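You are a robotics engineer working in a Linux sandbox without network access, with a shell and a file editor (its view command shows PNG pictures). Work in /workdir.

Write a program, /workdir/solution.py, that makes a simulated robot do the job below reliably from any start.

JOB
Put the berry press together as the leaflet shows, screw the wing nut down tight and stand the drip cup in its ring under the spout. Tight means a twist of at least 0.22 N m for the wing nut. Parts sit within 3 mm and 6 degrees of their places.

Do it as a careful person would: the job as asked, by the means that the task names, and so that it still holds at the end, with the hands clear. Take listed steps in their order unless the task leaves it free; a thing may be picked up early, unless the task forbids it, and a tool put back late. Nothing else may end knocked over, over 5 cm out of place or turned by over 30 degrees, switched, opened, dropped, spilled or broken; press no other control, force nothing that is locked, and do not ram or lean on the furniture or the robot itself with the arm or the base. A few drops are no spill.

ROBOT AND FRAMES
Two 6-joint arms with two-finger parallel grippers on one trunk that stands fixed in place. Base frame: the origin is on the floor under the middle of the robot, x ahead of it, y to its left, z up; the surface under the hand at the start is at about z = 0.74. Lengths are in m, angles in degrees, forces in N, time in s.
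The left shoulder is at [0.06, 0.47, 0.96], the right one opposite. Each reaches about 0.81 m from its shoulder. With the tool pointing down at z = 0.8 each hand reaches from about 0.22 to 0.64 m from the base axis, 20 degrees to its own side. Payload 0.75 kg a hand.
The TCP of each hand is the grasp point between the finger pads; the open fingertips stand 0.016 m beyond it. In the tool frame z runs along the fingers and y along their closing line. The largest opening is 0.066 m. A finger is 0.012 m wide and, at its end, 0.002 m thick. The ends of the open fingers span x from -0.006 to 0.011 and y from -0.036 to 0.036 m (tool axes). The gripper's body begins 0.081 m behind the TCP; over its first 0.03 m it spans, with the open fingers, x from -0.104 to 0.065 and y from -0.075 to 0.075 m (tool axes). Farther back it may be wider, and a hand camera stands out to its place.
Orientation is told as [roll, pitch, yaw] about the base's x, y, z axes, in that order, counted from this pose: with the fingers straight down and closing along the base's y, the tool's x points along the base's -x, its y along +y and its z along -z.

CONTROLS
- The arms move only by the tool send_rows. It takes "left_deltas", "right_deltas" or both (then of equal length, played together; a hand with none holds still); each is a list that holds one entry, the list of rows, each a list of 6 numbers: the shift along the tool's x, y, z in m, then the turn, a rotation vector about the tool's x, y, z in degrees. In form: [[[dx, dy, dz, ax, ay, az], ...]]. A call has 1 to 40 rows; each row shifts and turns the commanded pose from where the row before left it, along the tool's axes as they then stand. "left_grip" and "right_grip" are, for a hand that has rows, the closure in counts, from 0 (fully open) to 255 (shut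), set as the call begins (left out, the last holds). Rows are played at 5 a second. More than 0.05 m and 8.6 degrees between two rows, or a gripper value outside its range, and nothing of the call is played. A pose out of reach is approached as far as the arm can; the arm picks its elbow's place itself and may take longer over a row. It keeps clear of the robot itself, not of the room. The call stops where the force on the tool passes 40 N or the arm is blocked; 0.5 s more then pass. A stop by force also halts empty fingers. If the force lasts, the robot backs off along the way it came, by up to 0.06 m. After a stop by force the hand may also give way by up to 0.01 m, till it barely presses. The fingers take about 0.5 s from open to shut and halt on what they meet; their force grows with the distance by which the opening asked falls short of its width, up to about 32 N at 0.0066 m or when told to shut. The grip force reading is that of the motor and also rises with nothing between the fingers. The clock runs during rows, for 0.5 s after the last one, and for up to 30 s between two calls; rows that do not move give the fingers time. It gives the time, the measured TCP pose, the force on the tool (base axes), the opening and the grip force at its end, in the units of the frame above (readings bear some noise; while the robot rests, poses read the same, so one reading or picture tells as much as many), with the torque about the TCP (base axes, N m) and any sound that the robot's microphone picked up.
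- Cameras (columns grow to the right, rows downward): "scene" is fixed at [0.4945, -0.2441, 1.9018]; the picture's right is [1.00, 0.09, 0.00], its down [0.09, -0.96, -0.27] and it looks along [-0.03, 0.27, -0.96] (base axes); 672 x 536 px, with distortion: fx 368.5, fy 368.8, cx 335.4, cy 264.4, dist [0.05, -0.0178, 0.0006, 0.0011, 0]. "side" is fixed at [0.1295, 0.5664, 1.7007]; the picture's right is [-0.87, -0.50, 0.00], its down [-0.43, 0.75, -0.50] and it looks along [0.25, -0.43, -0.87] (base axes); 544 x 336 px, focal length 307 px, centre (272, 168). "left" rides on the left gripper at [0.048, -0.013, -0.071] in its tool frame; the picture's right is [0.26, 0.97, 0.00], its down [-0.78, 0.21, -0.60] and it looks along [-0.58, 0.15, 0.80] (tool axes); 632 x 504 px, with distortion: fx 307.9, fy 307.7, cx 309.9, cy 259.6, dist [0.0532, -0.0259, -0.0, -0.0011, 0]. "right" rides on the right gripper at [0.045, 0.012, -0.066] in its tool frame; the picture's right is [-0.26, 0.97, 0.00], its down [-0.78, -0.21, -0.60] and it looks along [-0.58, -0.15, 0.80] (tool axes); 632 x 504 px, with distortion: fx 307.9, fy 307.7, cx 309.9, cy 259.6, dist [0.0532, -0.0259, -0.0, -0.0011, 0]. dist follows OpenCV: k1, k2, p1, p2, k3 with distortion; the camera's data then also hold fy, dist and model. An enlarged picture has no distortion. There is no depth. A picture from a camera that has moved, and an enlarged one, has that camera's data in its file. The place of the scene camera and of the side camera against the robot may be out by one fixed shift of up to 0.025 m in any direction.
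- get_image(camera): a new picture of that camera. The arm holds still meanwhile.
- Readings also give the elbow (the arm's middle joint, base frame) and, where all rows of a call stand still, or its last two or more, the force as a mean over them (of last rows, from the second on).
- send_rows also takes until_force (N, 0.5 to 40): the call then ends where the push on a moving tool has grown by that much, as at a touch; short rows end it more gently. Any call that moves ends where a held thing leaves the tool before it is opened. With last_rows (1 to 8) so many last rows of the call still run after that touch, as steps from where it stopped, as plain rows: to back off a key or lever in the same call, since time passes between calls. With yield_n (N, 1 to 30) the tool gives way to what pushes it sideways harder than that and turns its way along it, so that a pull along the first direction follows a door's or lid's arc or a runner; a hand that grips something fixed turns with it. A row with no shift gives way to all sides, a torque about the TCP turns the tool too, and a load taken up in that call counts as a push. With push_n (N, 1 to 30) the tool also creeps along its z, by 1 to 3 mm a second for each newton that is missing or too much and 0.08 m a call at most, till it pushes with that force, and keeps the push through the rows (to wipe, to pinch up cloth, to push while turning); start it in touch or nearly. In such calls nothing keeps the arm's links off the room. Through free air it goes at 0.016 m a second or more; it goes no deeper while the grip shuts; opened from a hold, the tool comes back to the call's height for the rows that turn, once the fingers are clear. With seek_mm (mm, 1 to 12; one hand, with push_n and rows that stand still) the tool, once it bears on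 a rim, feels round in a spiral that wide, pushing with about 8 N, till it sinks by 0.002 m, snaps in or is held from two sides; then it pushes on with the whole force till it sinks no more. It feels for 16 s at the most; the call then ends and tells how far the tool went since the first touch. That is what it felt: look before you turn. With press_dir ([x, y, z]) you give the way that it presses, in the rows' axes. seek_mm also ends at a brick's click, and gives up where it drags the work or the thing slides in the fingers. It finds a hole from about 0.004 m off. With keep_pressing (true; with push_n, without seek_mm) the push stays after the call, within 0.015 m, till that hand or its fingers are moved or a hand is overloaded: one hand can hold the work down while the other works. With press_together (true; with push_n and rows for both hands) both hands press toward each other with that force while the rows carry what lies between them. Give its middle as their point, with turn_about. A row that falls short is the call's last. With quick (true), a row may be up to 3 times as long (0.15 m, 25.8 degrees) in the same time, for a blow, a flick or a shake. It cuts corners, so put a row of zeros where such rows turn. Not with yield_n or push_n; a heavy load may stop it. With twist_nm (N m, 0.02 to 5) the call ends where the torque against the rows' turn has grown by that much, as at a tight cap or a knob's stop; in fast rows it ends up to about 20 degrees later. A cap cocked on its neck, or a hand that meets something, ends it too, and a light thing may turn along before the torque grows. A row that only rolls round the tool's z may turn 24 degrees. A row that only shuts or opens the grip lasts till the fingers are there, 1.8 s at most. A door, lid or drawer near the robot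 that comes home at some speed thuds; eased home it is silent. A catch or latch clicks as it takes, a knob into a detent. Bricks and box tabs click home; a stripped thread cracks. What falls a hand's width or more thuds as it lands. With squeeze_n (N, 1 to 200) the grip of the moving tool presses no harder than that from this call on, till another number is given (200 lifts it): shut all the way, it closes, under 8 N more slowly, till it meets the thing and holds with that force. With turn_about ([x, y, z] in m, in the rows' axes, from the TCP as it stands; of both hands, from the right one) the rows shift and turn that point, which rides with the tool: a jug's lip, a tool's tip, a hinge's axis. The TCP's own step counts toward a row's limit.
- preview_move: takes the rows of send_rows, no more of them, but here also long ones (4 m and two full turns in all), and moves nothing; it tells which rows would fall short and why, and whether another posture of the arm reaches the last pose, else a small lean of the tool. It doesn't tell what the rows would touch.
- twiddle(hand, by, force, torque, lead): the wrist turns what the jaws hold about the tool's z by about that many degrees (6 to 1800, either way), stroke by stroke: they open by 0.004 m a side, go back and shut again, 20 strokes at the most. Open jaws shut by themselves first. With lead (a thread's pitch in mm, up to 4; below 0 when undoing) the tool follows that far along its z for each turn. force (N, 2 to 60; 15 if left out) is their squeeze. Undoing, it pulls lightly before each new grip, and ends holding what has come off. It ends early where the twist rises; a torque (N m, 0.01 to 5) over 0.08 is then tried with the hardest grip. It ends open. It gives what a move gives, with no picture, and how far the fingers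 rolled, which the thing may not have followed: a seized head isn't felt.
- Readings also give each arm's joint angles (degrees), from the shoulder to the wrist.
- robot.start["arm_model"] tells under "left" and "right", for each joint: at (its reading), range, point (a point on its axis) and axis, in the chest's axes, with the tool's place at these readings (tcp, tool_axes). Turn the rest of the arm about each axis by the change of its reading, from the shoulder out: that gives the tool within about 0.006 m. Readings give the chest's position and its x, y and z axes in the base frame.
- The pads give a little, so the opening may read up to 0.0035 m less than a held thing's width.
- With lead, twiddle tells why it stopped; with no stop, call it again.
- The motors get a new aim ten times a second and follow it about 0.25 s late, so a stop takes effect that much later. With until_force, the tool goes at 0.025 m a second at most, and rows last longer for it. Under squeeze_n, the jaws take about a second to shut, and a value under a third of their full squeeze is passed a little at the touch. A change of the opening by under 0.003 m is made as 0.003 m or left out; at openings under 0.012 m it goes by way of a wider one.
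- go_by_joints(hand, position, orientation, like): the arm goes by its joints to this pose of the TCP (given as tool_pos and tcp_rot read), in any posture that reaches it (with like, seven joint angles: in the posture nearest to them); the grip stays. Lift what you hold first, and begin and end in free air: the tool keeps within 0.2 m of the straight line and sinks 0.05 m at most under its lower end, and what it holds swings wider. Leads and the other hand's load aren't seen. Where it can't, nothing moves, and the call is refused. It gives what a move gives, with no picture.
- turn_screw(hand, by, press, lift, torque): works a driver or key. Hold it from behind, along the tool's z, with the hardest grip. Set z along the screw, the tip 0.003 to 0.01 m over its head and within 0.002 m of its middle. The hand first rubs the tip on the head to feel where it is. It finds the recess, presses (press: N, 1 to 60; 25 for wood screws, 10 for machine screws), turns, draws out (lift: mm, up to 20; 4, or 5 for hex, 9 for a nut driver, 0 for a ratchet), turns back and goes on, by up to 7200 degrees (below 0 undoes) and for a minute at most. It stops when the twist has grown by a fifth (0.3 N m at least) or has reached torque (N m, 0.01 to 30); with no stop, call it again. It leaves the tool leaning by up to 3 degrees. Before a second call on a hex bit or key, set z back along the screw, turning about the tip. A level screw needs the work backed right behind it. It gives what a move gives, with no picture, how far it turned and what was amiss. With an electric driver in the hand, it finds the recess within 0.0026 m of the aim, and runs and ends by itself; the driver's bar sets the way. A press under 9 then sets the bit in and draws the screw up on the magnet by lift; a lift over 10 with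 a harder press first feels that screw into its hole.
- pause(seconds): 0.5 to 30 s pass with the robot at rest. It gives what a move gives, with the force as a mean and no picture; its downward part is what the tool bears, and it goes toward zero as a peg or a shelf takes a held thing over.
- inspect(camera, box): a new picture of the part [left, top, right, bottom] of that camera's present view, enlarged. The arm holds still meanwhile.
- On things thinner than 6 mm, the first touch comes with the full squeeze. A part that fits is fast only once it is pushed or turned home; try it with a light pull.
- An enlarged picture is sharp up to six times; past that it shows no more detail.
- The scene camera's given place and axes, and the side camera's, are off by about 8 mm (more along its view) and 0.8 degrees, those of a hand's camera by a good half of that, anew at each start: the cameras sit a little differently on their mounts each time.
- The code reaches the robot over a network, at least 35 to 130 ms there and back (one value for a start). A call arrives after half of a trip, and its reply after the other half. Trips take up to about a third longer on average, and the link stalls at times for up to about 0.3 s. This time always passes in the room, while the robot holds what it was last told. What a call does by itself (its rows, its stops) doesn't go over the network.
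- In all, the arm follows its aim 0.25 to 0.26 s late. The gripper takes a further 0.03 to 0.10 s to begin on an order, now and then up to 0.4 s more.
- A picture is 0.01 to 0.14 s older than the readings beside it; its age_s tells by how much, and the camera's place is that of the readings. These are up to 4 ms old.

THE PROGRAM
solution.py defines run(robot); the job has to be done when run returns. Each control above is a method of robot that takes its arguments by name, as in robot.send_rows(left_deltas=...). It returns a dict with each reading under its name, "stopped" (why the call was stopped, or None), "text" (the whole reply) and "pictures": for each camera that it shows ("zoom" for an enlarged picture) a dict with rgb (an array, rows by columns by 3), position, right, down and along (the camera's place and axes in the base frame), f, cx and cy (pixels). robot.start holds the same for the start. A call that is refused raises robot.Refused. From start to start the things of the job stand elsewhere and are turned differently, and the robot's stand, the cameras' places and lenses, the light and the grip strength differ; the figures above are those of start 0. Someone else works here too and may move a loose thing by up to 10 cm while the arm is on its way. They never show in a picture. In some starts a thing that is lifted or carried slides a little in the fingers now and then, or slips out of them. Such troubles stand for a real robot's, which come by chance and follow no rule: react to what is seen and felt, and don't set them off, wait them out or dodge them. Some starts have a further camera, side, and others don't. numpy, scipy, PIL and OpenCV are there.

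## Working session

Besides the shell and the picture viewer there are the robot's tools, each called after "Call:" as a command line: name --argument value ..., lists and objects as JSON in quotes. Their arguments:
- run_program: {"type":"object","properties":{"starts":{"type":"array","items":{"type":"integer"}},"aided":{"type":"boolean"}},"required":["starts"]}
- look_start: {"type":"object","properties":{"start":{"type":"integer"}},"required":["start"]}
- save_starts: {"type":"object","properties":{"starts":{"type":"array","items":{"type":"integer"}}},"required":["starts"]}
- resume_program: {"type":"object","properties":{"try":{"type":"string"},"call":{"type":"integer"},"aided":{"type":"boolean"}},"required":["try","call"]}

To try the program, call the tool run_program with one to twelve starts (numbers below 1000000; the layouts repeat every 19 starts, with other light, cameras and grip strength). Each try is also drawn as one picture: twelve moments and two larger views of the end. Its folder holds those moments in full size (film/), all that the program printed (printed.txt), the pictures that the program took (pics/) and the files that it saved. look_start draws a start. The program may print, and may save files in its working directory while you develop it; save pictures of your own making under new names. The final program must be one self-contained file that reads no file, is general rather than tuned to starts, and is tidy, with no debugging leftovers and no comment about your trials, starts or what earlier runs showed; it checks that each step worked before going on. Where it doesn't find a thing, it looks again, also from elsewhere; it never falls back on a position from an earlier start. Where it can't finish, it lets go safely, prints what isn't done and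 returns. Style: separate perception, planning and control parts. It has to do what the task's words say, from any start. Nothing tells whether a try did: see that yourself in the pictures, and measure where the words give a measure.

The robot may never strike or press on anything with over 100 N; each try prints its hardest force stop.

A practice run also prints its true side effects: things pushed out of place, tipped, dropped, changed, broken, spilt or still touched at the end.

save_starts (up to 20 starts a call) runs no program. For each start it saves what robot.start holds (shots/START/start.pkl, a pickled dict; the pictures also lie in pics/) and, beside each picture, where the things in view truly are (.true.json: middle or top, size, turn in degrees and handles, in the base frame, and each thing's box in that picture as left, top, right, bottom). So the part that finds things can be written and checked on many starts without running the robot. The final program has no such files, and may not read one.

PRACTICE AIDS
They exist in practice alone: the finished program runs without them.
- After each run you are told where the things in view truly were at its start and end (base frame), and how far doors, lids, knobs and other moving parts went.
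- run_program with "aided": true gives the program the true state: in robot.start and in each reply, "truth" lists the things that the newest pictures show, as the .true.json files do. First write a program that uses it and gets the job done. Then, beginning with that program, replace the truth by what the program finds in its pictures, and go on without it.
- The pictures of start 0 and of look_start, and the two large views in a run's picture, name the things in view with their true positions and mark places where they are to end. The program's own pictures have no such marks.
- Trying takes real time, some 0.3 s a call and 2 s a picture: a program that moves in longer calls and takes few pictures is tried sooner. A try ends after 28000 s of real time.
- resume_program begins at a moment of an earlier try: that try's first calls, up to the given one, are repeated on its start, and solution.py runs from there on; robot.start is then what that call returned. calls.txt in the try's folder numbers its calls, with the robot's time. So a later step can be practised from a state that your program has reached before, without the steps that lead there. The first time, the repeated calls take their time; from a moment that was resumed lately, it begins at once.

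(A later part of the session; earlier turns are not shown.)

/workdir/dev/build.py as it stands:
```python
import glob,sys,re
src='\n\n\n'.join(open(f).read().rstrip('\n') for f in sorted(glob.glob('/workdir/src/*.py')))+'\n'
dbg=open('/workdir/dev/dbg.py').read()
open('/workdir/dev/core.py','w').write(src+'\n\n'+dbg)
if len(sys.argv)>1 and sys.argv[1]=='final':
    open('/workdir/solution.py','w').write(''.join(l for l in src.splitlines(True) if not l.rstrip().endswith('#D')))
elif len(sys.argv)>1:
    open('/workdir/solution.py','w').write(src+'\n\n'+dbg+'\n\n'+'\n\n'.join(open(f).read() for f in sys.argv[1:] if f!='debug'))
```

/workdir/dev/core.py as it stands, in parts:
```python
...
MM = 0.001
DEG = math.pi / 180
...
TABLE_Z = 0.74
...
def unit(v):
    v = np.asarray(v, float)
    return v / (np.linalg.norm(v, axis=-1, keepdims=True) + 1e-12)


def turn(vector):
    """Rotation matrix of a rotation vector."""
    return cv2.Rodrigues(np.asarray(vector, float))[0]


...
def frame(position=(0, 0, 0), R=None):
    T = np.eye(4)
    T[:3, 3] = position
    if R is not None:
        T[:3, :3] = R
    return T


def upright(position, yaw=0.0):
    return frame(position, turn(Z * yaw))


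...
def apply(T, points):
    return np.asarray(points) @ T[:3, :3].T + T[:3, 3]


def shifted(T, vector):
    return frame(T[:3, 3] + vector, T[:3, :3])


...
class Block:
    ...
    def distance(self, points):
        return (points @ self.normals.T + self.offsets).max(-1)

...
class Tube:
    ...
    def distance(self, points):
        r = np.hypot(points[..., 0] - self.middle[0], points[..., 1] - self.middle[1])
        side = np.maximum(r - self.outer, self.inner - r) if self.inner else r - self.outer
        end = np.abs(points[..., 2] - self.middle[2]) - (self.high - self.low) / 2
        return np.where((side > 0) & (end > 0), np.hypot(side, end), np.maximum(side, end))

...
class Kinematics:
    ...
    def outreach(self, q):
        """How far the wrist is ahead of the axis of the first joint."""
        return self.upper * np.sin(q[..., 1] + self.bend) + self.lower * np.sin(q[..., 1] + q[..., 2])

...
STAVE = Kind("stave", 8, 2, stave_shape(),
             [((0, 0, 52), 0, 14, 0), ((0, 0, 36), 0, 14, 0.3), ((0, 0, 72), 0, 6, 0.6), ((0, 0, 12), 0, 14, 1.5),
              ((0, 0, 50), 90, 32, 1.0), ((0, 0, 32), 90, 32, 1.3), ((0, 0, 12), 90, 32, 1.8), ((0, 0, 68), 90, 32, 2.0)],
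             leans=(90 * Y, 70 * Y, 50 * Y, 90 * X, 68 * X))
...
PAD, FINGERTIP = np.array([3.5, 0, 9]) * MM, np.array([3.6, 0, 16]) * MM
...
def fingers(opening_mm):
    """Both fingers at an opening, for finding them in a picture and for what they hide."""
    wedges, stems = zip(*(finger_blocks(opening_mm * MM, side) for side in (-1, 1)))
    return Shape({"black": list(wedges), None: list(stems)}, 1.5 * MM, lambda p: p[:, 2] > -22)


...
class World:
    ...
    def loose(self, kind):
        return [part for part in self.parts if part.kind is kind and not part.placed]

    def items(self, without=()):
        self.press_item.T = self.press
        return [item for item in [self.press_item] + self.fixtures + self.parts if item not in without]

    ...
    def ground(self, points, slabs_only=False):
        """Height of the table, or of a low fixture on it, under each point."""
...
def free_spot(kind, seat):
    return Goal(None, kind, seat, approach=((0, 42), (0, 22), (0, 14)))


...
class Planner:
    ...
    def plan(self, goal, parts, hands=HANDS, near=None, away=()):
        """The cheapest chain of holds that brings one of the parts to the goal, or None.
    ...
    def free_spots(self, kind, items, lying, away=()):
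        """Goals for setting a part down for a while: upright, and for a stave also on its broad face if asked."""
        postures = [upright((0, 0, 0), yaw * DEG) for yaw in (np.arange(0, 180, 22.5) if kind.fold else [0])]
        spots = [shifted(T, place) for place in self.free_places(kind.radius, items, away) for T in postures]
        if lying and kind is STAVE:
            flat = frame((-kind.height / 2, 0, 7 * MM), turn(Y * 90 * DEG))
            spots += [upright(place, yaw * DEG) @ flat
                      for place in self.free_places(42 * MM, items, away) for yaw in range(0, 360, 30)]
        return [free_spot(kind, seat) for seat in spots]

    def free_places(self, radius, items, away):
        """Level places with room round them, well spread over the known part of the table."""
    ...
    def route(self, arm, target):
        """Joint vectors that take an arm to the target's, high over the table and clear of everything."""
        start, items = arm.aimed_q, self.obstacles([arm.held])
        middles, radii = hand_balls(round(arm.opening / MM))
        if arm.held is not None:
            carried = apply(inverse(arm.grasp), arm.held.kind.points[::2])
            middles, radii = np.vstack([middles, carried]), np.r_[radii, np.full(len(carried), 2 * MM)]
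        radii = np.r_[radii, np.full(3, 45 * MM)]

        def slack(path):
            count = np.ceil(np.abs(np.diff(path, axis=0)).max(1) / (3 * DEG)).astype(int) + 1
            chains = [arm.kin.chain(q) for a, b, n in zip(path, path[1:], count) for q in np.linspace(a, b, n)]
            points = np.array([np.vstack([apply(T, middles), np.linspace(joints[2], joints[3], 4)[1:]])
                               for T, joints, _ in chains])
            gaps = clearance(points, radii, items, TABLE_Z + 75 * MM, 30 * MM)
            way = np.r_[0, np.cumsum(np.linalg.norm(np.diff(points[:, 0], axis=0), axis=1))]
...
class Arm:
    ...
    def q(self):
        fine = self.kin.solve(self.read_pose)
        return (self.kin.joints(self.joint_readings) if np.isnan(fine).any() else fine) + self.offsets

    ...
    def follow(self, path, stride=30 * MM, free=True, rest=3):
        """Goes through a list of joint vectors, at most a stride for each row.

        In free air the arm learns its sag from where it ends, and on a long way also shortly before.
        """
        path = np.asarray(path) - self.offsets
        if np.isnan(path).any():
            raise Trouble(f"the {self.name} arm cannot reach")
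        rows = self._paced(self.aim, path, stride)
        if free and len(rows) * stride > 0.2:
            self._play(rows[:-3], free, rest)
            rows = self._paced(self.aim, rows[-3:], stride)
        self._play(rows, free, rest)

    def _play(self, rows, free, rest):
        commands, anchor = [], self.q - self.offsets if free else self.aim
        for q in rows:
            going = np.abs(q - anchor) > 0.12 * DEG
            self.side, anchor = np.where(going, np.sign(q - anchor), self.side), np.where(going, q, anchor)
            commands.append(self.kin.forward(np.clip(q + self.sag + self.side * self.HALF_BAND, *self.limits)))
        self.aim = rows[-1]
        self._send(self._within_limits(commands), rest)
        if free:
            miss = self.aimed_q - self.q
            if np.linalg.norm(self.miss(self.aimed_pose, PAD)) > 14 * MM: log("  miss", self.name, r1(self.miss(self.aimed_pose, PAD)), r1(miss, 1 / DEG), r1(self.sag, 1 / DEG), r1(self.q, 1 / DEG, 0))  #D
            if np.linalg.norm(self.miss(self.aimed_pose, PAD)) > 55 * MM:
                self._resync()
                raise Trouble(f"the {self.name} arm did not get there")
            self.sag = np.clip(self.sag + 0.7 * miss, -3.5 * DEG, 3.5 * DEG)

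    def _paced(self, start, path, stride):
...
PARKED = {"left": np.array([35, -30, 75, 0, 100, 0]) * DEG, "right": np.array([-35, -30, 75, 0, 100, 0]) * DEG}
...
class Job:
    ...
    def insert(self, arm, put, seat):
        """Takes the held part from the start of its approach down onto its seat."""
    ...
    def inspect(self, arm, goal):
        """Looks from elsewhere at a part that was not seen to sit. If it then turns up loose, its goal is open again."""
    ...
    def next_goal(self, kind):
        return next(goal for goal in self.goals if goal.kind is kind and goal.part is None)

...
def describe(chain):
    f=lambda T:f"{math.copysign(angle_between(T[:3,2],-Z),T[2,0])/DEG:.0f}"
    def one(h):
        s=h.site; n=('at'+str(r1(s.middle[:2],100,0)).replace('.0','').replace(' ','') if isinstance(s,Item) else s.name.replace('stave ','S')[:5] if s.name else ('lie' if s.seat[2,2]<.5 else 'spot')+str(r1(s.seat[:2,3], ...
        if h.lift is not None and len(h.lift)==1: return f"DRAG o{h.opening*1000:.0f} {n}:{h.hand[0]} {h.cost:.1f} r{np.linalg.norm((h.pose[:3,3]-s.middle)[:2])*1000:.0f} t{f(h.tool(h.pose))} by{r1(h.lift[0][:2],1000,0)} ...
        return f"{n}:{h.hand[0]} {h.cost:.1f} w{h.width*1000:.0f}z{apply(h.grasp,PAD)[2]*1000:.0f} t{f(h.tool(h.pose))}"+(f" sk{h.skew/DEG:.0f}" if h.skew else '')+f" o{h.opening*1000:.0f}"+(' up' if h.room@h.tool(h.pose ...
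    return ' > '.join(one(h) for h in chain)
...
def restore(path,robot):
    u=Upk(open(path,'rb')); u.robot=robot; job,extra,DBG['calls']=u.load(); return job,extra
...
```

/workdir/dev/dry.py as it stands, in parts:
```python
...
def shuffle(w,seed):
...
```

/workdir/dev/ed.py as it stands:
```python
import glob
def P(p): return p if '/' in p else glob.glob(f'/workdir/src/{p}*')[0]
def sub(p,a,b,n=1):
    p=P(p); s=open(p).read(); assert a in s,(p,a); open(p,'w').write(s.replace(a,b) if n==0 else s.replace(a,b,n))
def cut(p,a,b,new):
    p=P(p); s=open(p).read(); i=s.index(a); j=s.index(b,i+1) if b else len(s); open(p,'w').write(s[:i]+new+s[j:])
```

```bash
cd /workdir; grep -h "  miss" runs/02[7-9]*/log.txt runs/030*/log.txt | sed -e 's/^\[[0-9]* /[/' | cut -c1-170 | head -60; sed -n 425,436p runs/030_start39/calls.txt | cut -c1-250; head -3 runs/030_start39/calls.txt | cut -c1-300
```

```text
[c22]   miss left [-6.0, -18.0, -12.9] [3.4, -1.1, -0.0, -2.3, 1.0, 2.1] [-3.1, 0.9, -0.4, 2.4, -0.1, -1.8] [-17.0, 22.0, 69.0, -27.0, 96.0, -2.0]
[c34]   miss right [-14.5, 20.4, 1.9] [-3.7, -1.1, 2.3, 3.2, -0.5, -2.3] [3.5, 0.7, -1.7, -3.5, 0.7, 2.5] [48.0, 21.0, 73.0, 13.0, 63.0, -2.0]
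[c78]   miss right [-21.4, 32.4, 2.6] [-3.8, -0.3, 1.0, 2.7, -0.4, -2.5] [3.5, 0.2, -0.7, -3.5, 0.1, 2.4] [38.0, 39.0, 69.0, 4.0, 32.0, 160.0]
[c33]   miss right [-26.9, 19.5, -4.5] [-3.7, -0.6, 1.1, 3.4, -0.2, -2.9] [3.5, 0.6, -1.6, -3.5, 0.6, 2.7] [49.0, 33.0, 65.0, 36.0, 49.0, 36.0]
[c45]   miss left [-5.4, -9.2, -10.9] [1.3, -1.3, 0.5, -1.5, -0.3, 0.9] [-1.0, 0.5, -0.4, 0.9, -0.1, -0.4] [-35.0, 41.0, 66.0, 9.0, 40.0, 70.0]
[c80]   miss left [-8.5, -14.0, -9.4] [2.0, -1.1, 0.3, -2.8, -0.1, 1.3] [-1.7, 0.3, -0.3, 1.7, -0.2, -0.7] [-35.0, 40.0, 66.0, 10.0, 40.0, 71.0]
[c18]   miss left [-13.2, -16.9, -6.0] [3.5, -0.3, -0.4, -2.3, 0.8, 1.6] [-3.4, 0.3, -0.5, 2.6, -0.2, -1.9] [-39.0, 21.0, 64.0, -10.0, 87.0, 4.0]
[c30]   miss right [-12.8, 13.9, -1.2] [-3.0, -0.8, 0.4, 2.3, -0.2, -1.4] [2.9, 0.5, -0.7, -2.3, 0.1, 1.4] [63.0, 17.0, 80.0, -26.0, 71.0, 6.0]
[c69]   miss right [-3.3, 36.6, -4.7] [-3.6, -1.0, 0.9, 2.2, -0.3, -1.5] [3.5, 0.5, -1.0, -3.2, 0.0, 1.8] [15.0, 38.0, 69.0, -20.0, 37.0, 110.0]
[c34]   miss right [-26.5, 19.0, -5.3] [-3.9, -0.6, 0.8, 3.5, -0.1, -3.2] [3.5, 0.4, -1.0, -3.4, 0.1, 2.7] [52.0, 37.0, 52.0, 21.0, 63.0, 25.0]
[c45]   miss left [-12.2, -20.7, -9.7] [2.7, -1.3, 0.6, -2.2, -0.5, 1.7] [-2.6, 0.5, -0.4, 1.9, 0.0, -1.5] [-35.0, 37.0, 72.0, 12.0, 37.0, -16.0]
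[c22]   miss left [-6.7, -17.7, -9.9] [3.1, -1.1, 0.3, -1.7, 0.4, 1.8] [-3.0, 0.5, -0.1, 2.3, -0.5, -1.6] [-17.0, 23.0, 68.0, -28.0, 97.0, -2.0]
[c34]   miss right [-21.5, 16.2, -1.9] [-3.7, 0.3, -0.5, 2.5, 0.5, -1.9] [3.5, 0.1, -0.4, -2.8, -0.2, 2.0] [47.0, 21.0, 74.0, 14.0, 62.0, -3.0]
[c46]   miss left [-28.5, -18.9, 0.3] [3.4, -0.7, 0.7, -3.2, -0.1, 1.3] [-3.3, 0.3, -0.7, 2.8, 0.0, -1.6] [-70.0, 44.0, 64.0, 37.0, 36.0, 121.0]
[c521]   miss right [-3.3, -2.3, -13.5] [0.2, -0.7, -1.1, -0.4, 1.0, -0.1] [0.0, 0.3, 0.5, 0.3, -0.4, -0.3] [39.0, 34.0, 80.0, -32.0, 45.0, -119.0]
[c558]   miss left [-12.0, -22.6, -5.1] [2.7, -0.9, 0.8, -1.9, 0.2, 0.9] [-2.6, 0.7, -0.5, 1.9, -0.3, -0.8] [-34.0, 59.0, 35.0, 2.0, 59.0, -1.0]
[c590]   miss left [-7.8, -22.2, -8.6] [2.4, -1.7, 1.7, -1.3, -0.2, 0.9] [-2.3, 0.4, 0.6, 1.6, -0.9, -0.5] [-28.0, 50.0, 44.0, -5.0, 62.0, 15.0]
[c636]   miss right [-0.6, 17.0, -11.0] [-3.4, -1.8, 1.4, 2.4, -0.3, -1.6] [3.5, 0.6, -1.6, -3.5, 0.5, 2.3] [-9.0, 26.0, 89.0, 30.0, 84.0, 49.0]
[c716]   miss left [-4.9, -14.3, -7.0] [2.4, -1.7, 1.4, -2.4, -0.5, 1.2] [-2.1, 0.9, -0.3, 1.9, -0.6, -0.6] [-39.0, 26.0, 59.0, 2.0, 79.0, -1.0]
[c763]   miss left [-5.2, -15.6, -4.9] [2.4, -1.5, 1.5, -2.1, -0.3, 1.1] [-2.2, 0.9, -0.6, 1.7, -0.5, -0.4] [-39.0, 26.0, 61.0, 2.0, 77.0, -1.0]
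[c835]   miss right [-14.9, 30.4, 0.3] [-3.7, -0.6, 1.2, 2.4, -0.1, -2.0] [3.5, 0.5, -1.6, -3.5, 0.8, 2.3] [32.0, 38.0, 63.0, 8.0, 50.0, 153.0]
[c25]   miss right [-17.8, 16.7, -2.9] [-3.6, -0.5, 0.6, 3.1, 0.2, -2.2] [3.5, 0.4, -0.8, -3.1, -0.1, 2.2] [48.0, 22.0, 73.0, 13.0, 63.0, -2.0]
[c54]   miss right [-6.0, 15.2, -5.5] [-3.5, -0.9, 1.2, 2.8, -0.2, -2.5] [3.5, 0.5, -1.3, -3.5, 0.3, 2.6] [18.0, 39.0, 69.0, 19.0, 103.0, 32.0]
[c99]   miss left [-0.8, -15.1, -3.8] [3.0, -0.8, 0.3, -2.3, 0.2, 1.4] [-2.9, 0.5, -0.5, 2.4, 0.0, -1.6] [-17.0, 24.0, 75.0, 6.0, 91.0, 12.0]
[c546]   miss left [-1.8, -10.8, -11.2] [1.3, -2.7, 3.2, -1.2, -1.3, 0.5] [-1.2, 0.7, -0.3, 1.2, -0.4, -0.1] [-31.0, 52.0, 38.0, 1.0, 72.0, 1.0]
[c570]   miss left [-6.5, -21.7, -6.1] [2.5, -1.5, 1.6, -1.8, -0.4, 1.1] [-2.4, 0.8, -0.8, 1.6, -0.1, -0.5] [-29.0, 41.0, 61.0, 3.0, 52.0, -3.0]
[c611]   miss right [-1.8, 15.9, -7.3] [-3.2, -1.2, 1.5, 2.9, -0.3, -2.5] [3.5, 0.7, -1.8, -3.5, 0.6, 2.8] [4.0, 47.0, 52.0, 20.0, 110.0, 35.0]
[c833]   miss left [-3.7, -15.3, -7.3] [2.2, -1.8, 1.6, -1.8, -0.2, 1.1] [-2.3, 0.8, -0.7, 1.5, -0.1, -0.4] [-39.0, 26.0, 60.0, 2.0, 78.0, -1.0]
[c870]   miss left [-5.6, -15.6, -4.2] [2.3, -1.6, 1.8, -1.7, -0.5, 1.0] [-2.4, 0.4, -0.3, 1.6, -0.3, -0.5] [-40.0, 30.0, 53.0, 2.0, 85.0, -1.0]
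[c935]   miss right [-5.6, 12.8, -5.0] [-3.1, -1.3, 1.2, 3.3, -0.2, -2.3] [3.5, 1.1, -2.1, -3.5, 1.3, 2.8] [40.0, 18.0, 92.0, 4.0, 66.0, -71.0]
[c22]   miss left [-6.9, -11.7, -4.5] [2.4, -1.0, -0.1, -1.9, 0.3, 1.5] [-2.1, 0.3, 0.1, 1.6, -0.4, -1.3] [-60.0, 30.0, 69.0, 36.0, 106.0, -2.0]
[c33]   miss right [-26.6, 15.7, -6.4] [-3.6, 0.1, -0.6, 3.1, 0.3, -2.5] [3.5, 0.3, -0.6, -3.5, 0.1, 2.7] [52.0, 38.0, 51.0, 21.0, 64.0, 25.0]
[c44]   miss left [-8.2, -15.9, -8.1] [1.9, -1.3, 0.4, -2.1, 0.0, 1.3] [-1.9, 0.6, -0.6, 1.5, -0.1, -1.0] [-43.0, 36.0, 81.0, 52.0, 32.0, -70.0]
[c501]   miss right [-0.9, 20.5, -0.8] [-3.4, -0.4, 0.4, 2.7, 0.4, -2.9] [3.5, 0.4, -0.9, -3.5, -0.0, 3.4] [15.0, 31.0, 70.0, -4.0, 79.0, -9.0]
[c530]   miss left [-10.4, -8.2, -6.2] [2.9, -1.2, 0.8, -3.4, -0.6, 1.8] [-3.0, 0.7, -0.6, 2.4, 0.3, -1.4] [-58.0, 29.0, 78.0, 3.0, 72.0, -18.0]
[c568]   miss right [-5.9, 16.5, -0.9] [-3.3, -0.6, 0.7, 3.0, -0.3, -2.2] [3.5, 0.3, -0.7, -3.5, -0.0, 2.8] [31.0, 20.0, 87.0, -4.0, 66.0, -143.0]
[c760]   miss left [-9.1, -9.5, -6.6] [2.0, -1.1, 0.6, -2.3, -0.7, 0.7] [-1.7, 0.3, -0.1, 1.6, 0.2, -0.8] [-50.0, 34.0, 70.0, 12.0, 56.0, 140.0]
[c22]   miss left [-14.2, -18.6, -5.4] [3.6, -0.8, 0.6, -2.2, -0.1, 1.5] [-3.5, 0.6, -1.1, 2.7, 0.4, -1.8] [-40.0, 24.0, 61.0, -10.0, 89.0, 3.0]
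[c34]   miss right [-9.7, 14.0, -0.7] [-2.6, -1.1, 1.1, 2.0, -0.4, -1.2] [2.5, 0.5, -0.9, -2.0, 0.4, 1.2] [63.0, 17.0, 81.0, -26.0, 71.0, 6.0]
[c154]   miss right [-18.3, 11.8, -3.2] [-2.6, -1.2, 1.2, 2.4, -0.7, -1.5] [2.5, 0.5, -1.0, -2.4, 0.2, 1.3] [71.0, 41.0, 57.0, -19.0, 57.0, 37.0]
[c189]   miss left [2.8, -12.4, -6.2] [3.0, -1.0, 0.1, -1.4, 0.2, 1.2] [-3.2, 0.2, -0.4, 2.6, -0.3, -1.6] [16.0, 7.0, 102.0, -10.0, 82.0, 127.0]
[c256]   miss right [-19.4, 16.9, -5.5] [-3.8, -1.4, 1.9, 3.0, -0.6, -2.4] [3.5, 0.4, -0.9, -3.0, 0.1, 2.1] [55.0, 35.0, 58.0, 10.0, 79.0, 107.0]
[c587]   miss left [-9.9, -12.8, 0.0] [3.4, -0.2, 0.5, -2.3, 0.4, 1.8] [-3.3, 0.0, -0.4, 2.6, -0.5, -1.8] [-46.0, 14.0, 84.0, -6.0, 87.0, -4.0]
[c657]   miss left [-12.3, -11.9, -3.2] [3.7, -0.3, 0.1, -2.6, 0.3, 1.8] [-3.5, 0.3, -0.5, 2.9, -0.1, -1.5] [-46.0, 14.0, 84.0, -6.0, 87.0, -4.0]
[c675]   miss right [-7.0, 12.1, -1.6] [-3.0, -0.7, 1.0, 2.1, 0.1, -1.0] [3.0, 0.1, -0.8, -2.6, 0.0, 1.3] [45.0, 14.0, 83.0, 7.0, 87.0, 3.0]
[c727]   miss left [-9.1, -14.0, -1.1] [3.6, -0.6, 0.9, -2.5, 0.2, 2.2] [-3.5, 0.3, -0.9, 3.1, 0.0, -1.9] [-46.0, 15.0, 83.0, -6.0, 87.0, -5.0]
[c745]   miss right [-6.7, 12.4, -2.1] [-2.9, -1.2, 1.5, 1.9, -0.5, -0.9] [3.0, 0.6, -1.6, -2.6, 0.7, 1.2] [45.0, 15.0, 83.0, 7.0, 88.0, 3.0]
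[c26]   miss right [-26.4, 18.6, -7.3] [-3.4, -0.9, 1.1, 2.7, -0.6, -1.9] [3.5, 0.6, -1.2, -3.2, 0.2, 2.1] [48.0, 33.0, 66.0, 37.0, 50.0, 35.0]
[c38]   miss left [-16.1, -25.2, -11.6] [3.2, -1.4, 0.1, -3.1, -0.2, 2.0] [-3.5, 0.5, -0.5, 3.0, 0.1, -2.2] [-40.0, 38.0, 75.0, 36.0, 34.0, -51.0]
[c69]   miss right [-6.4, 22.4, -1.4] [-3.2, -0.4, 0.6, 2.1, -0.1, -1.7] [3.5, 0.1, -0.6, -3.5, -0.1, 2.6] [19.0, 23.0, 85.0, 7.0, 52.0, 137.0]
[c100]   miss left [-17.2, -19.5, -3.4] [2.8, -0.6, 0.5, -3.2, -0.4, 2.0] [-2.7, 0.5, -0.6, 2.3, 0.2, -1.5] [-45.0, 39.0, 69.0, 6.0, 32.0, -6.0]
[c532]   miss right [-15.1, 31.7, -2.4] [-3.6, -0.5, 0.8, 2.3, -0.3, -1.3] [3.5, 0.2, -0.7, -3.4, 0.1, 1.9] [26.0, 39.0, 67.0, 14.0, 40.0, 141.0]
[c552]   miss right [-9.2, 34.8, -4.2] [-3.5, -1.4, 2.0, 2.2, -0.9, -1.8] [3.5, 0.9, -1.4, -3.5, 0.1, 2.0] [23.0, 40.0, 70.0, 6.0, 31.0, 156.0]
[c583]   miss left [-14.9, -13.0, -3.4] [3.9, -0.5, -0.2, -3.9, 0.2, 2.1] [-3.5, 0.4, -0.2, 3.2, -0.2, -2.0] [-56.0, 22.0, 79.0, 9.0, 73.0, 64.0]
[c619]   miss right [-8.4, 21.0, -6.2] [-3.6, -0.8, 0.2, 2.2, 0.5, -1.4] [3.5, 0.5, -0.9, -3.2, 0.1, 1.4] [29.0, 25.0, 79.0, -2.0, 72.0, 30.0]
[c649]   miss left [-20.4, -16.3, -1.0] [3.8, -0.7, 1.0, -3.2, -0.4, 2.3] [-3.5, 0.6, -0.6, 3.1, -0.2, -2.2] [-59.0, 38.0, 61.0, 2.0, 75.0, -157.0]
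[c684]   miss right [-2.4, 14.4, 0.3] [-3.5, -0.3, 0.4, 2.3, -0.1, -2.1] [3.5, 0.4, -0.7, -3.2, -0.2, 2.2] [18.0, 1.0, 114.0, -2.0, 60.0, 100.0]
[c716]   miss left [-20.5, -17.5, 1.0] [3.6, -0.8, 1.3, -3.0, -0.7, 1.9] [-3.0, 0.3, -0.4, 2.5, -0.1, -1.6] [-61.0, 36.0, 64.0, 8.0, 65.0, 148.0]
[c831]   miss left [9.3, -22.4, -11.6] [3.6, -1.2, -0.1, -1.9, 0.9, 2.1] [-3.5, 0.6, -0.8, 3.2, 0.2, -2.0] [17.0, 36.0, 58.0, -3.0, 93.0, -25.0]
[c18]   miss left [-11.4, -18.5, -7.2] [3.6, -1.1, 0.7, -2.4, 0.1, 1.7] [-3.4, 0.7, -0.7, 2.6, 0.2, -1.9] [-39.0, 22.0, 64.0, -9.0, 87.0, 4.0]
425 811.0 s inspect
426 811.1 s inspect
427 811.2 s inspect
428 811.3 s inspect
429 811.4 s inspect
430 825.2 s get_image
431 825.3 s inspect
432 825.4 s inspect
433 825.4 s inspect
434 825.5 s inspect
435 825.6 s inspect
436 825.6 s inspect
1 5.2 s send_rows
2 7.2 s send_rows
3 12.4 s send_rows
```

```bash
cd /workdir; sed -n 395,416p runs/030_start39/calls.txt | tr '\n' ';'; ls runs/030_start39/film runs/030_start39/ck*; cat dev/e_full.py; cat src/15_kinematics.py
```

```text
395 772.1 s send_rows;396 774.1 s send_rows;397 774.2 s get_image;398 776.4 s send_rows;399 777.8 s send_rows;400 777.9 s get_image;401 779.9 s send_rows;402 781.3 s send_rows;403 782.7 s send_rows;404 784.0 s send_rows;405 786.2 s send_rows;406 788.8 s send_rows;407 796.8 s send_rows;408 798.7 s send_rows;409 801.9 s send_rows;410 807.3 s send_rows;411 809.2 s send_rows;412 810.1 s go_by_joints;413 810.2 s get_image;414 810.2 s inspect;415 810.3 s inspect;416 810.4 s inspect;runs/030_start39/ck0041_ready.pkl
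runs/030_start39/ck0061_sieve_disc.pkl
runs/030_start39/ck0106_stave_3.pkl
runs/030_start39/ck0140_stave_2.pkl
runs/030_start39/ck0175_stave_4.pkl
runs/030_start39/ck0207_stave_8.pkl
runs/030_start39/ck0244_stave_6.pkl
runs/030_start39/ck0276_stave_1.pkl
runs/030_start39/ck0316_stave_5.pkl
runs/030_start39/ck0348_stave_7.pkl

runs/030_start39/film:
00_0s.png
01_60s.png
02_123s.png
03_178s.png
04_280s.png
05_386s.png
06_591s.png
07_789s.png
08_923s.png
09_1026s.png
10_1167s.png
11_1350s.png
import traceback
plain_run=run
def run(robot):
    DBG['keep']=True
    try: plain_run(Spy(robot))
    except Exception: log(traceback.format_exc()); print('EXC')
    import resource; log('cpu',time.process_time(),'MB',resource.getrusage(0).ru_maxrss/1024)
TOOL_DOWN = np.diag([-1.0, 1.0, -1.0])
JOINT_READINGS = [0, 1, 3, 4, 5, 6]


def tool_frame(position, degrees):
    return frame(position, Rotation.from_euler("xyz", degrees, degrees=True).as_matrix() @ TOOL_DOWN)


class Kinematics:
    """Closed-form kinematics of one arm, measured from the robot's arm model.

    All joint angles are counted so that both arms have the same formulas.
    """

    def __init__(self, model, chest):
        points, axes = np.array(model["point"]), np.array(model["axis"])
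        side = np.sign(axes[0, 2])
        self.signs = np.array([side, 1, 1, side, 1, side])
        self.shoulder = points[1] + np.round(chest, 3)
        upper, lower = points[3] - points[1], points[5] - points[3]
        self.upper, self.lower = np.linalg.norm(upper), np.linalg.norm(lower)
        self.hand = np.linalg.norm(np.array(model["tcp"]) - points[5])
        self.bend = self.joints(model["at"])[2] - angle_between(upper, lower)
        limits = np.sort(np.array(model["range"])[JOINT_READINGS] * self.signs[:, None], axis=1) * DEG
        self.low, self.high = limits[:, 0].copy(), limits[:, 1].copy()
        self.low[2], self.low[4] = self.bend + 8 * DEG, 8 * DEG

    def joints(self, reading):
        return np.array(reading, float)[JOINT_READINGS] * self.signs * DEG

    def chain(self, q):
        """Tool pose, with a point on each joint's axis and the axes."""
        R = turn(Z * q[0])
        elbow = self.shoulder + R @ [math.sin(q[1] + self.bend), 0, math.cos(q[1] + self.bend)] * self.upper
        forearm = R @ turn(Y * (q[1] + q[2]))
        wrist = elbow + forearm[:, 2] * self.lower
        rolled = forearm @ turn(Z * q[3])
        tool = rolled @ turn(Y * q[4]) @ turn(Z * q[5])
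        points = np.array([self.shoulder, self.shoulder, elbow, wrist, wrist, wrist])
        axes = np.array([Z, R[:, 1], R[:, 1], forearm[:, 2], rolled[:, 1], tool[:, 2]])
        return frame(wrist + tool[:, 2] * self.hand, tool), points, axes

    def forward(self, q):
        return self.chain(q)[0]

    def jacobian(self, q):
        T, points, axes = self.chain(q)
        return np.c_[np.cross(axes, T[:3, 3] - points), axes].T

    def solve(self, T):
        """Joint angles (elbow up) for one pose or a stack; nan where the wrist is out of reach."""
        offset = T[..., :3, 3] - T[..., :3, 2] * self.hand - self.shoulder
        swing = np.arctan2(offset[..., 1], offset[..., 0])
        out, span = np.hypot(offset[..., 0], offset[..., 1]), np.linalg.norm(offset, axis=-1)
        cosine = (span ** 2 - self.upper ** 2 - self.lower ** 2) / (2 * self.upper * self.lower)
        fold = np.arccos(np.where(np.abs(cosine) <= 1, cosine, np.nan))
        lean = np.arctan2(out, offset[..., 2]) - np.arctan2(self.lower * np.sin(fold),
                                                             self.upper + self.lower * np.cos(fold))
        cs, ss, cp, sp = np.cos(swing), np.sin(swing), np.cos(lean + fold), np.sin(lean + fold)
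        forearm = np.stack([np.stack([cs * cp, ss * cp, -sp], -1), np.stack([-ss, cs, 0 * cs], -1),
                            np.stack([cs * sp, ss * sp, cp], -1)], -2)
        W = forearm @ T[..., :3, :3]
        return np.stack([swing, lean - self.bend, fold + self.bend, np.arctan2(W[..., 1, 2], W[..., 0, 2]),
                         np.arccos(np.clip(W[..., 2, 2], -1, 1)), np.arctan2(W[..., 2, 1], -W[..., 2, 0])], -1)

    def with_limits(self, low, high):
        """The same arm with its joints' limits moved by these amounts."""
        other = copy.copy(self)
        other.low, other.high = self.low + low, self.high + high
        return other

    def outreach(self, q):
        """How far the wrist is ahead of the axis of the first joint."""
        return self.upper * np.sin(q[..., 1] + self.bend) + self.lower * np.sin(q[..., 1] + q[..., 2])

    def margin(self, q):
        """Least distance of any joint from its limit; -1 for a pose out of reach."""
        return np.nan_to_num(np.minimum(q - self.low, self.high - q).min(-1), nan=-1.0)
```

```bash
cd /workdir; cp solution.py /tmp/sol_030.py; cat > solution.py <<'E'
import numpy as np
def run(robot):
    s=robot.start
    print({k:v for k,v in s.items() if k.startswith('left')})
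    robot.get_image(camera='left')
    robot.get_image(camera='scene')
    robot.inspect(camera='scene',box=[200,80,420,280])
    for k in range(3):
        r=robot.pause(seconds=1)
        print({k:v for k,v in r.items() if k.startswith('left')})
    robot.get_image(camera='left')
E
```

```text
(no output)
```

Call:
resume_program --try "030_start39" --call 408

```text
start 39: the program ran to its end; ended at 804 s after 7 calls; force stops 0; side effects: bp hoop is still touched; bp hoop does not stay where it was left; picture: runs/031_start39/film.png
truly, at the start (base frame, m): sieve disc middle [0.343, -0.251, 0.759], turned -104.0 degrees; basket stave middle [0.32, 0.48, 0.779], turned 42.0 degrees; basket stave middle [0.291, 0.097, 0.779], turned 89.0 degrees; basket stave middle [0.467, 0.532, 0.779], turned -52.0 degrees; basket stave middle [0.391, 0.504, 0.779], turned -2.0 degrees; basket stave middle [0.307, 0.316, 0.787], turned 68.0 degrees; basket stave middle [0.611, 0.075, 0.779], turned 47.0 degrees; basket stave middle [0.28, 0.055, 0.779], turned 136.0 degrees; basket stave middle [0.588, 0.141, 0.779], turned -142.0 degrees; steel hoop middle [0.58, 0.3, 0.762], turned -119.0 degrees; press plate middle [0.424, -0.549, 0.77], turned -165.0 degrees; spacer block middle [0.482, -0.209, 0.753], turned -72.0 degrees; spacer block middle [0.726, -0.385, 0.745], turned -131.0 degrees; thrust washer middle [0.458, -0.4, 0.76], turned -93.0 degrees; drip cup middle [0.497, -0.305, 0.765], turned 27.0 degrees; wing nut middle [0.672, -0.197, 0.752], turned -135.0 degrees
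truly, at the end (base frame, m): sieve disc middle [0.438, 0.02, 0.825], turned 60.0 degrees; basket stave middle [0.399, 0.059, 0.853], turned 135.0 degrees; basket stave middle [0.477, 0.059, 0.853], turned -135.0 degrees; basket stave middle [0.493, 0.02, 0.853], turned 0.0 degrees; basket stave middle [0.438, -0.035, 0.853], turned 90.0 degrees; basket stave middle [0.399, -0.019, 0.853], turned -135.0 degrees; basket stave middle [0.383, 0.02, 0.853], turned 0.0 degrees; basket stave middle [0.477, -0.019, 0.853], turned 135.0 degrees; basket stave middle [0.438, 0.075, 0.853], turned -90.0 degrees; steel hoop middle [0.426, 0.09, 0.955], turned 46.0 degrees; press plate middle [0.424, -0.549, 0.77], turned -165.0 degrees; spacer block middle [0.482, -0.209, 0.753], turned -72.0 degrees; spacer block middle [0.726, -0.385, 0.745], turned -131.0 degrees; thrust washer middle [0.458, -0.4, 0.76], turned -93.0 degrees; drip cup middle [0.497, -0.305, 0.765], turned 27.0 degrees; wing nut middle [0.672, -0.197, 0.752], turned -135.0 degrees
{'left_tool_pos': [0.4798, 0.1565, 0.9799], 'left_tcp_rot': [0.0, 6.7, 96.0], 'left_contact_force': [3.8, 15.6, 6.1], 'left_mean force': [3.53, 15.75, 6.19], 'left_wrist_torque': [0.22, 0.23, -0.42], 'left_width': 0.024, 'left_gripper_force': 22.0, 'left_joint angles': [34.8, 31.8, 0.0, 59.2, 5.1, 84.6, 130.5], 'left_elbow': [0.2309, 0.3511, 1.1839], "left joints allow a turn about the tool's z of": [300.0, -40.0]}
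{'left_tool_pos': [0.4796, 0.1564, 0.9794], 'left_tcp_rot': [0.0, 6.6, 96.0], 'left_contact_force': [2.6, 15.8, 5.8], 'left_mean force': [3.43, 15.18, 5.72], 'left_wrist_torque': [0.22, 0.21, -0.42], 'left_width': 0.024, 'left_gripper_force': 22.4, 'left_joint angles': [34.8, 31.8, 0.0, 59.3, 5.1, 84.6, 130.5], 'left_elbow': [0.2309, 0.3511, 1.1839]}
{'left_tool_pos': [0.4797, 0.1563, 0.9789], 'left_tcp_rot': [0.1, 6.6, 95.9], 'left_contact_force': [2.9, 15.7, 5.4], 'left_mean force': [2.67, 15.68, 5.09], 'left_wrist_torque': [0.23, 0.2, -0.48], 'left_width': 0.024, 'left_gripper_force': 21.3, 'left_joint angles': [34.9, 31.8, 0.0, 59.3, 5.1, 84.6, 130.5], 'left_elbow': [0.2312, 0.351, 1.1829]}
{'left_tool_pos': [0.4795, 0.1563, 0.9785], 'left_tcp_rot': [0.1, 6.5, 95.9], 'left_contact_force': [2.2, 15.2, 3.9], 'left_mean force': [2.49, 15.62, 5.28], 'left_wrist_torque': [0.2, 0.17, -0.46], 'left_width': 0.024, 'left_gripper_force': 21.7, 'left_joint angles': [34.9, 31.9, 0.0, 59.4, 5.1, 84.5, 130.5], 'left_elbow': [0.2312, 0.351, 1.1829]}
```

```bash
cd /workdir; ls runs/031_start39/pics; python3 -c "
import cv2,glob,numpy as np
fs=sorted(glob.glob('runs/031_start39/pics/*.png')); print(fs)
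a=cv2.imread([f for f in fs if 'left' in f][0]); b=cv2.imread([f for f in fs if 'zoom' in f][0]); b=cv2.resize(b,(int(b.shape[1]*504/b.shape[0]),504))
cv2.imwrite('/tmp/v.jpg',np.hstack([a,b]))"
```

```text
456_left.json
456_left.png
457_scene.json
457_scene.png
458_zoom.json
458_zoom.png
462_left.json
462_left.png
['runs/031_start39/pics/456_left.png', 'runs/031_start39/pics/457_scene.png', 'runs/031_start39/pics/458_zoom.png', 'runs/031_start39/pics/462_left.png']
```

View /tmp/v.jpg

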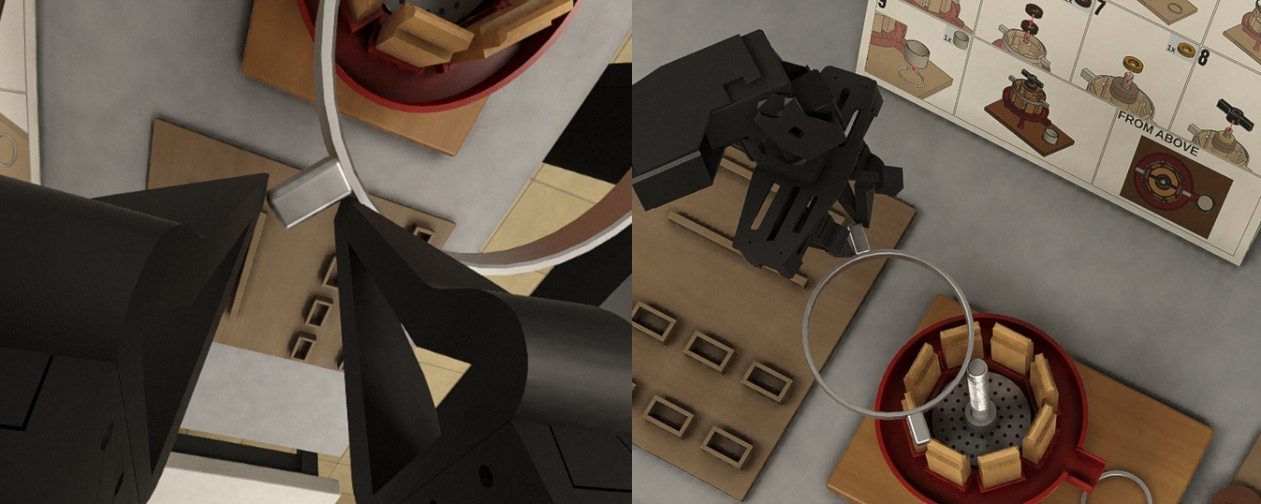

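```bash
cd /workdir; cp /tmp/sol_030.py solution.py; for f in runs/0*/log.txt; do grep -v creep $f | grep -B14 "TROUBLE.*left the tool" | grep -E "closed|tool_pos|TROUBLE|chain" | sed -e 's/^\[[0-9]* /[/' | cut -c1-150 | sed "s|^|$(basename $(dirname $f)) |"; done | head -60; grep -h " slip " runs/02[6-9]*/log.txt runs/030*/log.txt | python3 -c "
import sys,re,numpy as np
for l in sys.stdin:
    a,b=[np.array(eval(x)) for x in re.findall(r'\[[-0-9., ]+\]',l.split('slip')[1])]
    if np.linalg.norm(a)>4 or np.linalg.norm(b)>7: print(l.strip())
"
```

```text
024_start3 [c40] closed [24.8, 26.0]
024_start3 left_tool_pos: [0.2497, 0.6057, 1.3024]
024_start3 right_tool_pos: [0.299, -0.1679, 0.821]
024_start3 [c41] TROUBLE the right arm stopped: stopped in row 6 (right hand): the held thing left the tool; the commanded pose is now the measured one
030_start39 [c373] closed [11.6, 12.0]
030_start39 left_tool_pos: [0.5422, 0.2361, 0.8373]
030_start39 right_tool_pos: [0.2438, -0.6006, 1.2972]
030_start39 [c374] TROUBLE hoop the left arm stopped: stopped in row 6 (left hand): the held thing left the tool; the commanded pose is now the measured one
030_start39 [c408] TROUBLE hoop the left arm did not get there
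030_start39 left_tool_pos: [0.4508, 0.1197, 1.0264]
030_start39 right_tool_pos: [0.2438, -0.6006, 1.2972]
030_start39 [c409] TROUBLE hoop the left arm stopped: stopped in row 9 (left hand): the held thing left the tool; the commanded pose is now the measured one
030_start41 [c789] closed [52.5, 54.0]
030_start41 left_tool_pos: [0.2475, 0.6031, 1.2963]
030_start41 right_tool_pos: [0.5003, -0.4789, 0.8393]
030_start41 [c790] TROUBLE drip cup the right arm stopped: stopped in row 7 (right hand): the held thing left the tool; the commanded pose is now the measured one
[619 c418] slip [-0.2, 2.3, 6.3]mm [-1.8, 0.2, 0.6]deg
[1216 c846] slip [0.1, 1.7, -4.6]mm [0.4, -0.4, 0.5]deg
```

```bash
cd /workdir; cat dev/dry.py dev/pa.sh; cat src/10_geometry.py | sed -n 1,263p | grep -E "^def |^class |^    def "
```

```text
# dry run of the job's planning logic; argv: seeds (layout = seed % 19; seeds >= 19 shuffle some parts), cost limit
import sys; sys.path.insert(0,'dev')
from plan import *
import core
core.log=lambda *a:None
class Dry(Job):
    def __init__(s,w,lim):
        s.world,s.planner,s.active,s.tight,s.troubles=w,Planner(w,KIN),None,False,[]; s.arms={}; s.out=[]; s.n=0; s.lim=lim
    def prepare(s):
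        s.goals=[g for step in leaflet_goals(s.world.press) for g in s.planner.hardest_first(step)]; return True
    def approach(s,plan,parts):
        t=time.time(); c=plan(parts); t=time.time()-t
        if c and (max(h.cost for h in c)>s.lim or len(c)>4 or len(c)==1 or t>15 or len(getattr(plan,'keywords',{}).get('away',()))): s.out.append(f'{parts[0].kind.name[:6]} '+describe(c)[:150]+f' {t:.0f}s')
        return c
    def pick(s,take): s.part=take.site
    def put(s,put,goal):
        s.n+=1; s.part.T=put.pose; s.part.placed=put.site.in_press; put.site.part=s.part
    def drag(s,h): h.site.T=shifted(h.site.T,h.lift[0])
    def survey(s,wanted=None): pass
    def tighten(s,nut): s.planner.crank(nut.T[:3,3]); return True
def shuffle(w,seed):
    r=np.random.default_rng(seed)
    for part in r.choice(w.parts,6,replace=False):
        if part.T[2,2]<.9: continue
        for _ in range(30):
            T=moved(part.T,np.r_[r.uniform(.04,.1)*unit(np.r_[r.standard_normal(2),0]),0,0,r.uniform(-.6,.6)])
            if not(.23<T[0,3]<.72 and abs(T[1,3])<.68): continue
            T=w.rest(part.kind,T,T[:3,3]+9*Z); p=apply(T,part.kind.points); p[:,2]=np.maximum(p[:,2],p[:,2].min()+.004)
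            if T[2,2]>.99 and clearance(p,0.,w.items([part]))>.003 and min((q.distance(T[None,:3,3]+.004*Z)[0] for q in w.parts if q is not part))>part.kind.radius*.5 and min(np.linalg.norm((T[:3,3]-k.shoulder)[:2]) for k in KIN.values())<.73: part.T=T; break
if __name__=='__main__':
  for s in eval(sys.argv[1]):
    w=load(s%19); t=time.time()
    if s>=19: shuffle(w,s)
    j=Dry(w,float(sys.argv[2])); res='ok'
    try: j.assemble()
    except Trouble as e: res=f'FAIL {e} {[(q.kind.name[:6],r1(q.middle[:2],100,0)) for q in w.loose(next(g for g in j.goals if g.part is None).kind)]}'
    print(s,res,f'{time.time()-t:.0f}s moves',j.n,*('\n   '+o for o in j.out),flush=True)
export OMP_NUM_THREADS=1; cd /workdir; python3 dev/build.py
(timeout ${T:-570} python3 dev/dry.py "list($1)[::2]" $2 > /tmp/p1 2>&1 & timeout ${T:-570} python3 dev/dry.py "list($1)[1::2]" $2 > /tmp/p2 2>&1; wait); cat /tmp/p1 /tmp/p2
def unit(v):
def turn(vector):
def turn_vector(R):
def turn_between(a, b):
def angle_between(a, b):
def wrap(angle, period=2 * math.pi):
def frame(position=(0, 0, 0), R=None):
def upright(position, yaw=0.0):
def heading(T):
def inverse(T):
def apply(T, points):
def shifted(T, vector):
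def moved(T, step):
def step_between(A, B):
def turned_about(T, point, vector):
def spread(shift, tilt, axes=None):
def lever(offset):
def spread_about(T, point, cov):
def between(A, B, stride=5 * MM):
class Block:
    def __init__(self, corners):
    def distance(self, points):
    def blocks_view(self, points, eye):
    def edges(self, spacing):
    def outline(self, eye, spacing):
class Tube:
    def __init__(self, inner, outer, low, high, x=0.0, y=0.0):
    def distance(self, points):
    def blocks_view(self, points, eye):
    def edges(self, spacing):
    def outline(self, eye, spacing):
def box(xs, ys, zs, yaw=0.0):
def tube(inner, outer, low, high, x=0.0, y=0.0):
class Shape:
    def __init__(self, groups, spacing=3 * MM, keep=None):
    def _exposed(self, sample):
    def distance(self, points):
    def edges(self, eye):
    def blocks_view(self, points, eye):
def passes_near(points, ray, length, body):
```

```bash
cd /workdir; export OMP_NUM_THREADS=1; cat > dev/t.py <<'E'
import sys; sys.path.insert(0,'dev')
from why import *
k=KIN['left']; print(k.outreach(PARKED['left']), k.outreach(np.array([18,1,114,0,0,0])*DEG), k.outreach(np.array([18,-10,114,0,0,0])*DEG),k.upper,k.lower,k.bend/DEG)
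E
python3 dev/t.py
python3 - <<'E'
import sys; sys.path.insert(0,'dev')
from ed import *
sub('42','''        """Goals for setting a part down for a while: upright, and for a stave also on its broad face if asked."""''',
'''        """Goals for setting a part down for a while: upright, and for a stave also lying if asked."""''')
cut('42','''            flat = frame((-kind.height / 2, 0, 7 * MM)''','''        return [free_spot(kind, seat) for seat in spots]''',
'''            on_face = frame((-kind.height / 2, 0, 7 * MM), turn(Y * 90 * DEG))
            on_edge = frame((0, kind.height / 2, 16 * MM), turn(X * 90 * DEG))
            spots += [upright(place, yaw * DEG) @ T for place in self.free_places(42 * MM, items, away)
                      for yaw in range(0, 360, 30) for T in (on_face, on_edge)]
''')
sub('42','''            middles, radii = np.vstack([middles, carried]), np.r_[radii, np.full(len(carried), 2 * MM)]
''','''            droop = 2 * MM + 0.25 * np.linalg.norm(carried - PAD, axis=1)
            middles, radii = np.vstack([middles, carried]), np.r_[radii, droop]
''')
sub('42','''high over the table and clear of everything."""''','''high over the table and clear of everything.

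        A held part is given room to swivel in the fingers.
        """''')
E
python3 dev/build.py; cat > dev/t.py <<'E'
import sys; sys.path.insert(0,'dev')
from why import *
job,_=restore('runs/030_start40/ck0361_None.pkl',None)
w=job.world; P=job.planner
part=w.loose(STAVE)[0]
goal=job.next_goal(STAVE)
t=time.time(); c=P.plan(goal,[part]); print(describe(c) if c else None,time.time()-t)
E
python3 dev/t.py
```

```text
0.11373097138056962 0.33669740424767763 0.297670735461111 0.3058471513681303 0.3000211325890228 11.229293223244422
at[39,24]:l 0.3 w14z52 t25 o36 > lie[44,57]:l 0.0 w14z52 t8 o29 > lie[44,57]:l 2.3 w6z72 t-60 o21 > S4:l 0.7 w6z72 t30 o21 2.4375712871551514
```

```bash
cd /workdir; export OMP_NUM_THREADS=1; python3 - <<'E'
import sys; sys.path.insert(0,'dev')
from ed import *
sub('50','''            self.sag = np.clip(self.sag + 0.7 * miss, -3.5 * DEG, 3.5 * DEG)
''','''            if self.kin.outreach(self.aim) > 0.18:
                self.sag = np.clip(self.sag + 0.7 * miss, -3.5 * DEG, 3.5 * DEG)
''')
sub('50','''        In free air the arm learns its sag from where it ends, and on a long way also shortly before.''',
'''        In free air, unless folded up, the arm learns its sag from where it ends, and on a long way also shortly before.''')
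sub('dev/dry.py','''if __name__==''','''def topple(w,seed):
    r=np.random.default_rng(seed+1000)
    for part in r.choice(w.loose(STAVE),2,replace=False):
        for _ in range(30):
            c=part.middle+r.uniform(0,.06)*unit(np.r_[r.standard_normal(2),0]); c[2]=TABLE_Z
            if not(.23<c[0]<.72 and abs(c[1])<.68) or min(np.linalg.norm((c-k.shoulder)[:2]) for k in KIN.values())>.70: continue
            R0=turn(Z*r.uniform(0,6.28))@turn((Y if r.random()<.65 else X)*90*DEG); ax=np.cross(R0[:,2],Z); best=None
            for a in np.arange(-30,31,3)*DEG:
                R=turn(ax*a)@R0; T=frame(c-R@STAVE.shape.middle,R); p=apply(T,STAVE.points); T=shifted(T,Z*(w.ground(p)-p[:,2]).max())
                h=apply(T,[0,0,.033])[2]
                if best is None or h<best[0]: best=(h,T)
            T=best[1]; p=apply(T,STAVE.points)
            if min(q.distance(p).min() for q in w.parts if q is not part)>.002 and w.press_item.distance(p+.003*Z).min()>0 and w.fixtures[-1].distance(p).min()>.003: part.T=T; break
if __name__==''')
sub('dev/dry.py','''    if s>=19: shuffle(w,s)
''','''    if s>=19: shuffle(w,s)
    if s>=57: topple(w,s)
''')
E
T=570 bash dev/pa.sh "range(19,31)" 6
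```

```text
19 ok 5s moves 17
21 ok 7s moves 17
23 ok 2s moves 16
25 ok 3s moves 16
27 ok 3s moves 16
29 ok 9s moves 18
20 ok 2s moves 16
22 ok 11s moves 17
24 ok 8s moves 21 
   drip c at[63,7]:l 1.2 w54z24 t-35 o66 > spot[27,10]:l 0.7 w54z24 t-35 o66 > spot[27,10]:l 0.0 w54z24 t-5 o66 > drip :l 0.0 w54z24 t-5 o66 0s
26 ok 15s moves 19
28 ok 2s moves 16
30 ok 5s moves 19
```

```bash
cd /workdir; T=570 bash dev/pa.sh "range(31,200)" 9 > /tmp/all; grep -c " ok " /tmp/all; grep -E "FAIL|Error|Traceback" /tmp/all | cut -c1-200; grep -E " ok " /tmp/all | awk '{t=$3+0; if (t>40 || $5>24) print}'
```

```text
113
91 FAIL stave 7 did not work out [('stave', [62.0, 8.0])] 6s moves 9
99 FAIL stave 4 did not work out [('stave', [56.0, 3.0])] 20s moves 12 
105 FAIL stave 4 did not work out [('stave', [53.0, 25.0])] 10s moves 9
121 FAIL stave 6 did not work out [('stave', [28.0, -7.0])] 54s moves 13 
129 FAIL stave 7 did not work out [('stave', [62.0, -6.0])] 7s moves 9
68 FAIL stave 2 did not work out [('stave', [58.0, -7.0])] 16s moves 11 
116 FAIL stave 4 did not work out [('stave', [60.0, 4.0])] 9s moves 9
148 FAIL stave 7 did not work out [('stave', [60.0, 5.0])] 5s moves 9
```

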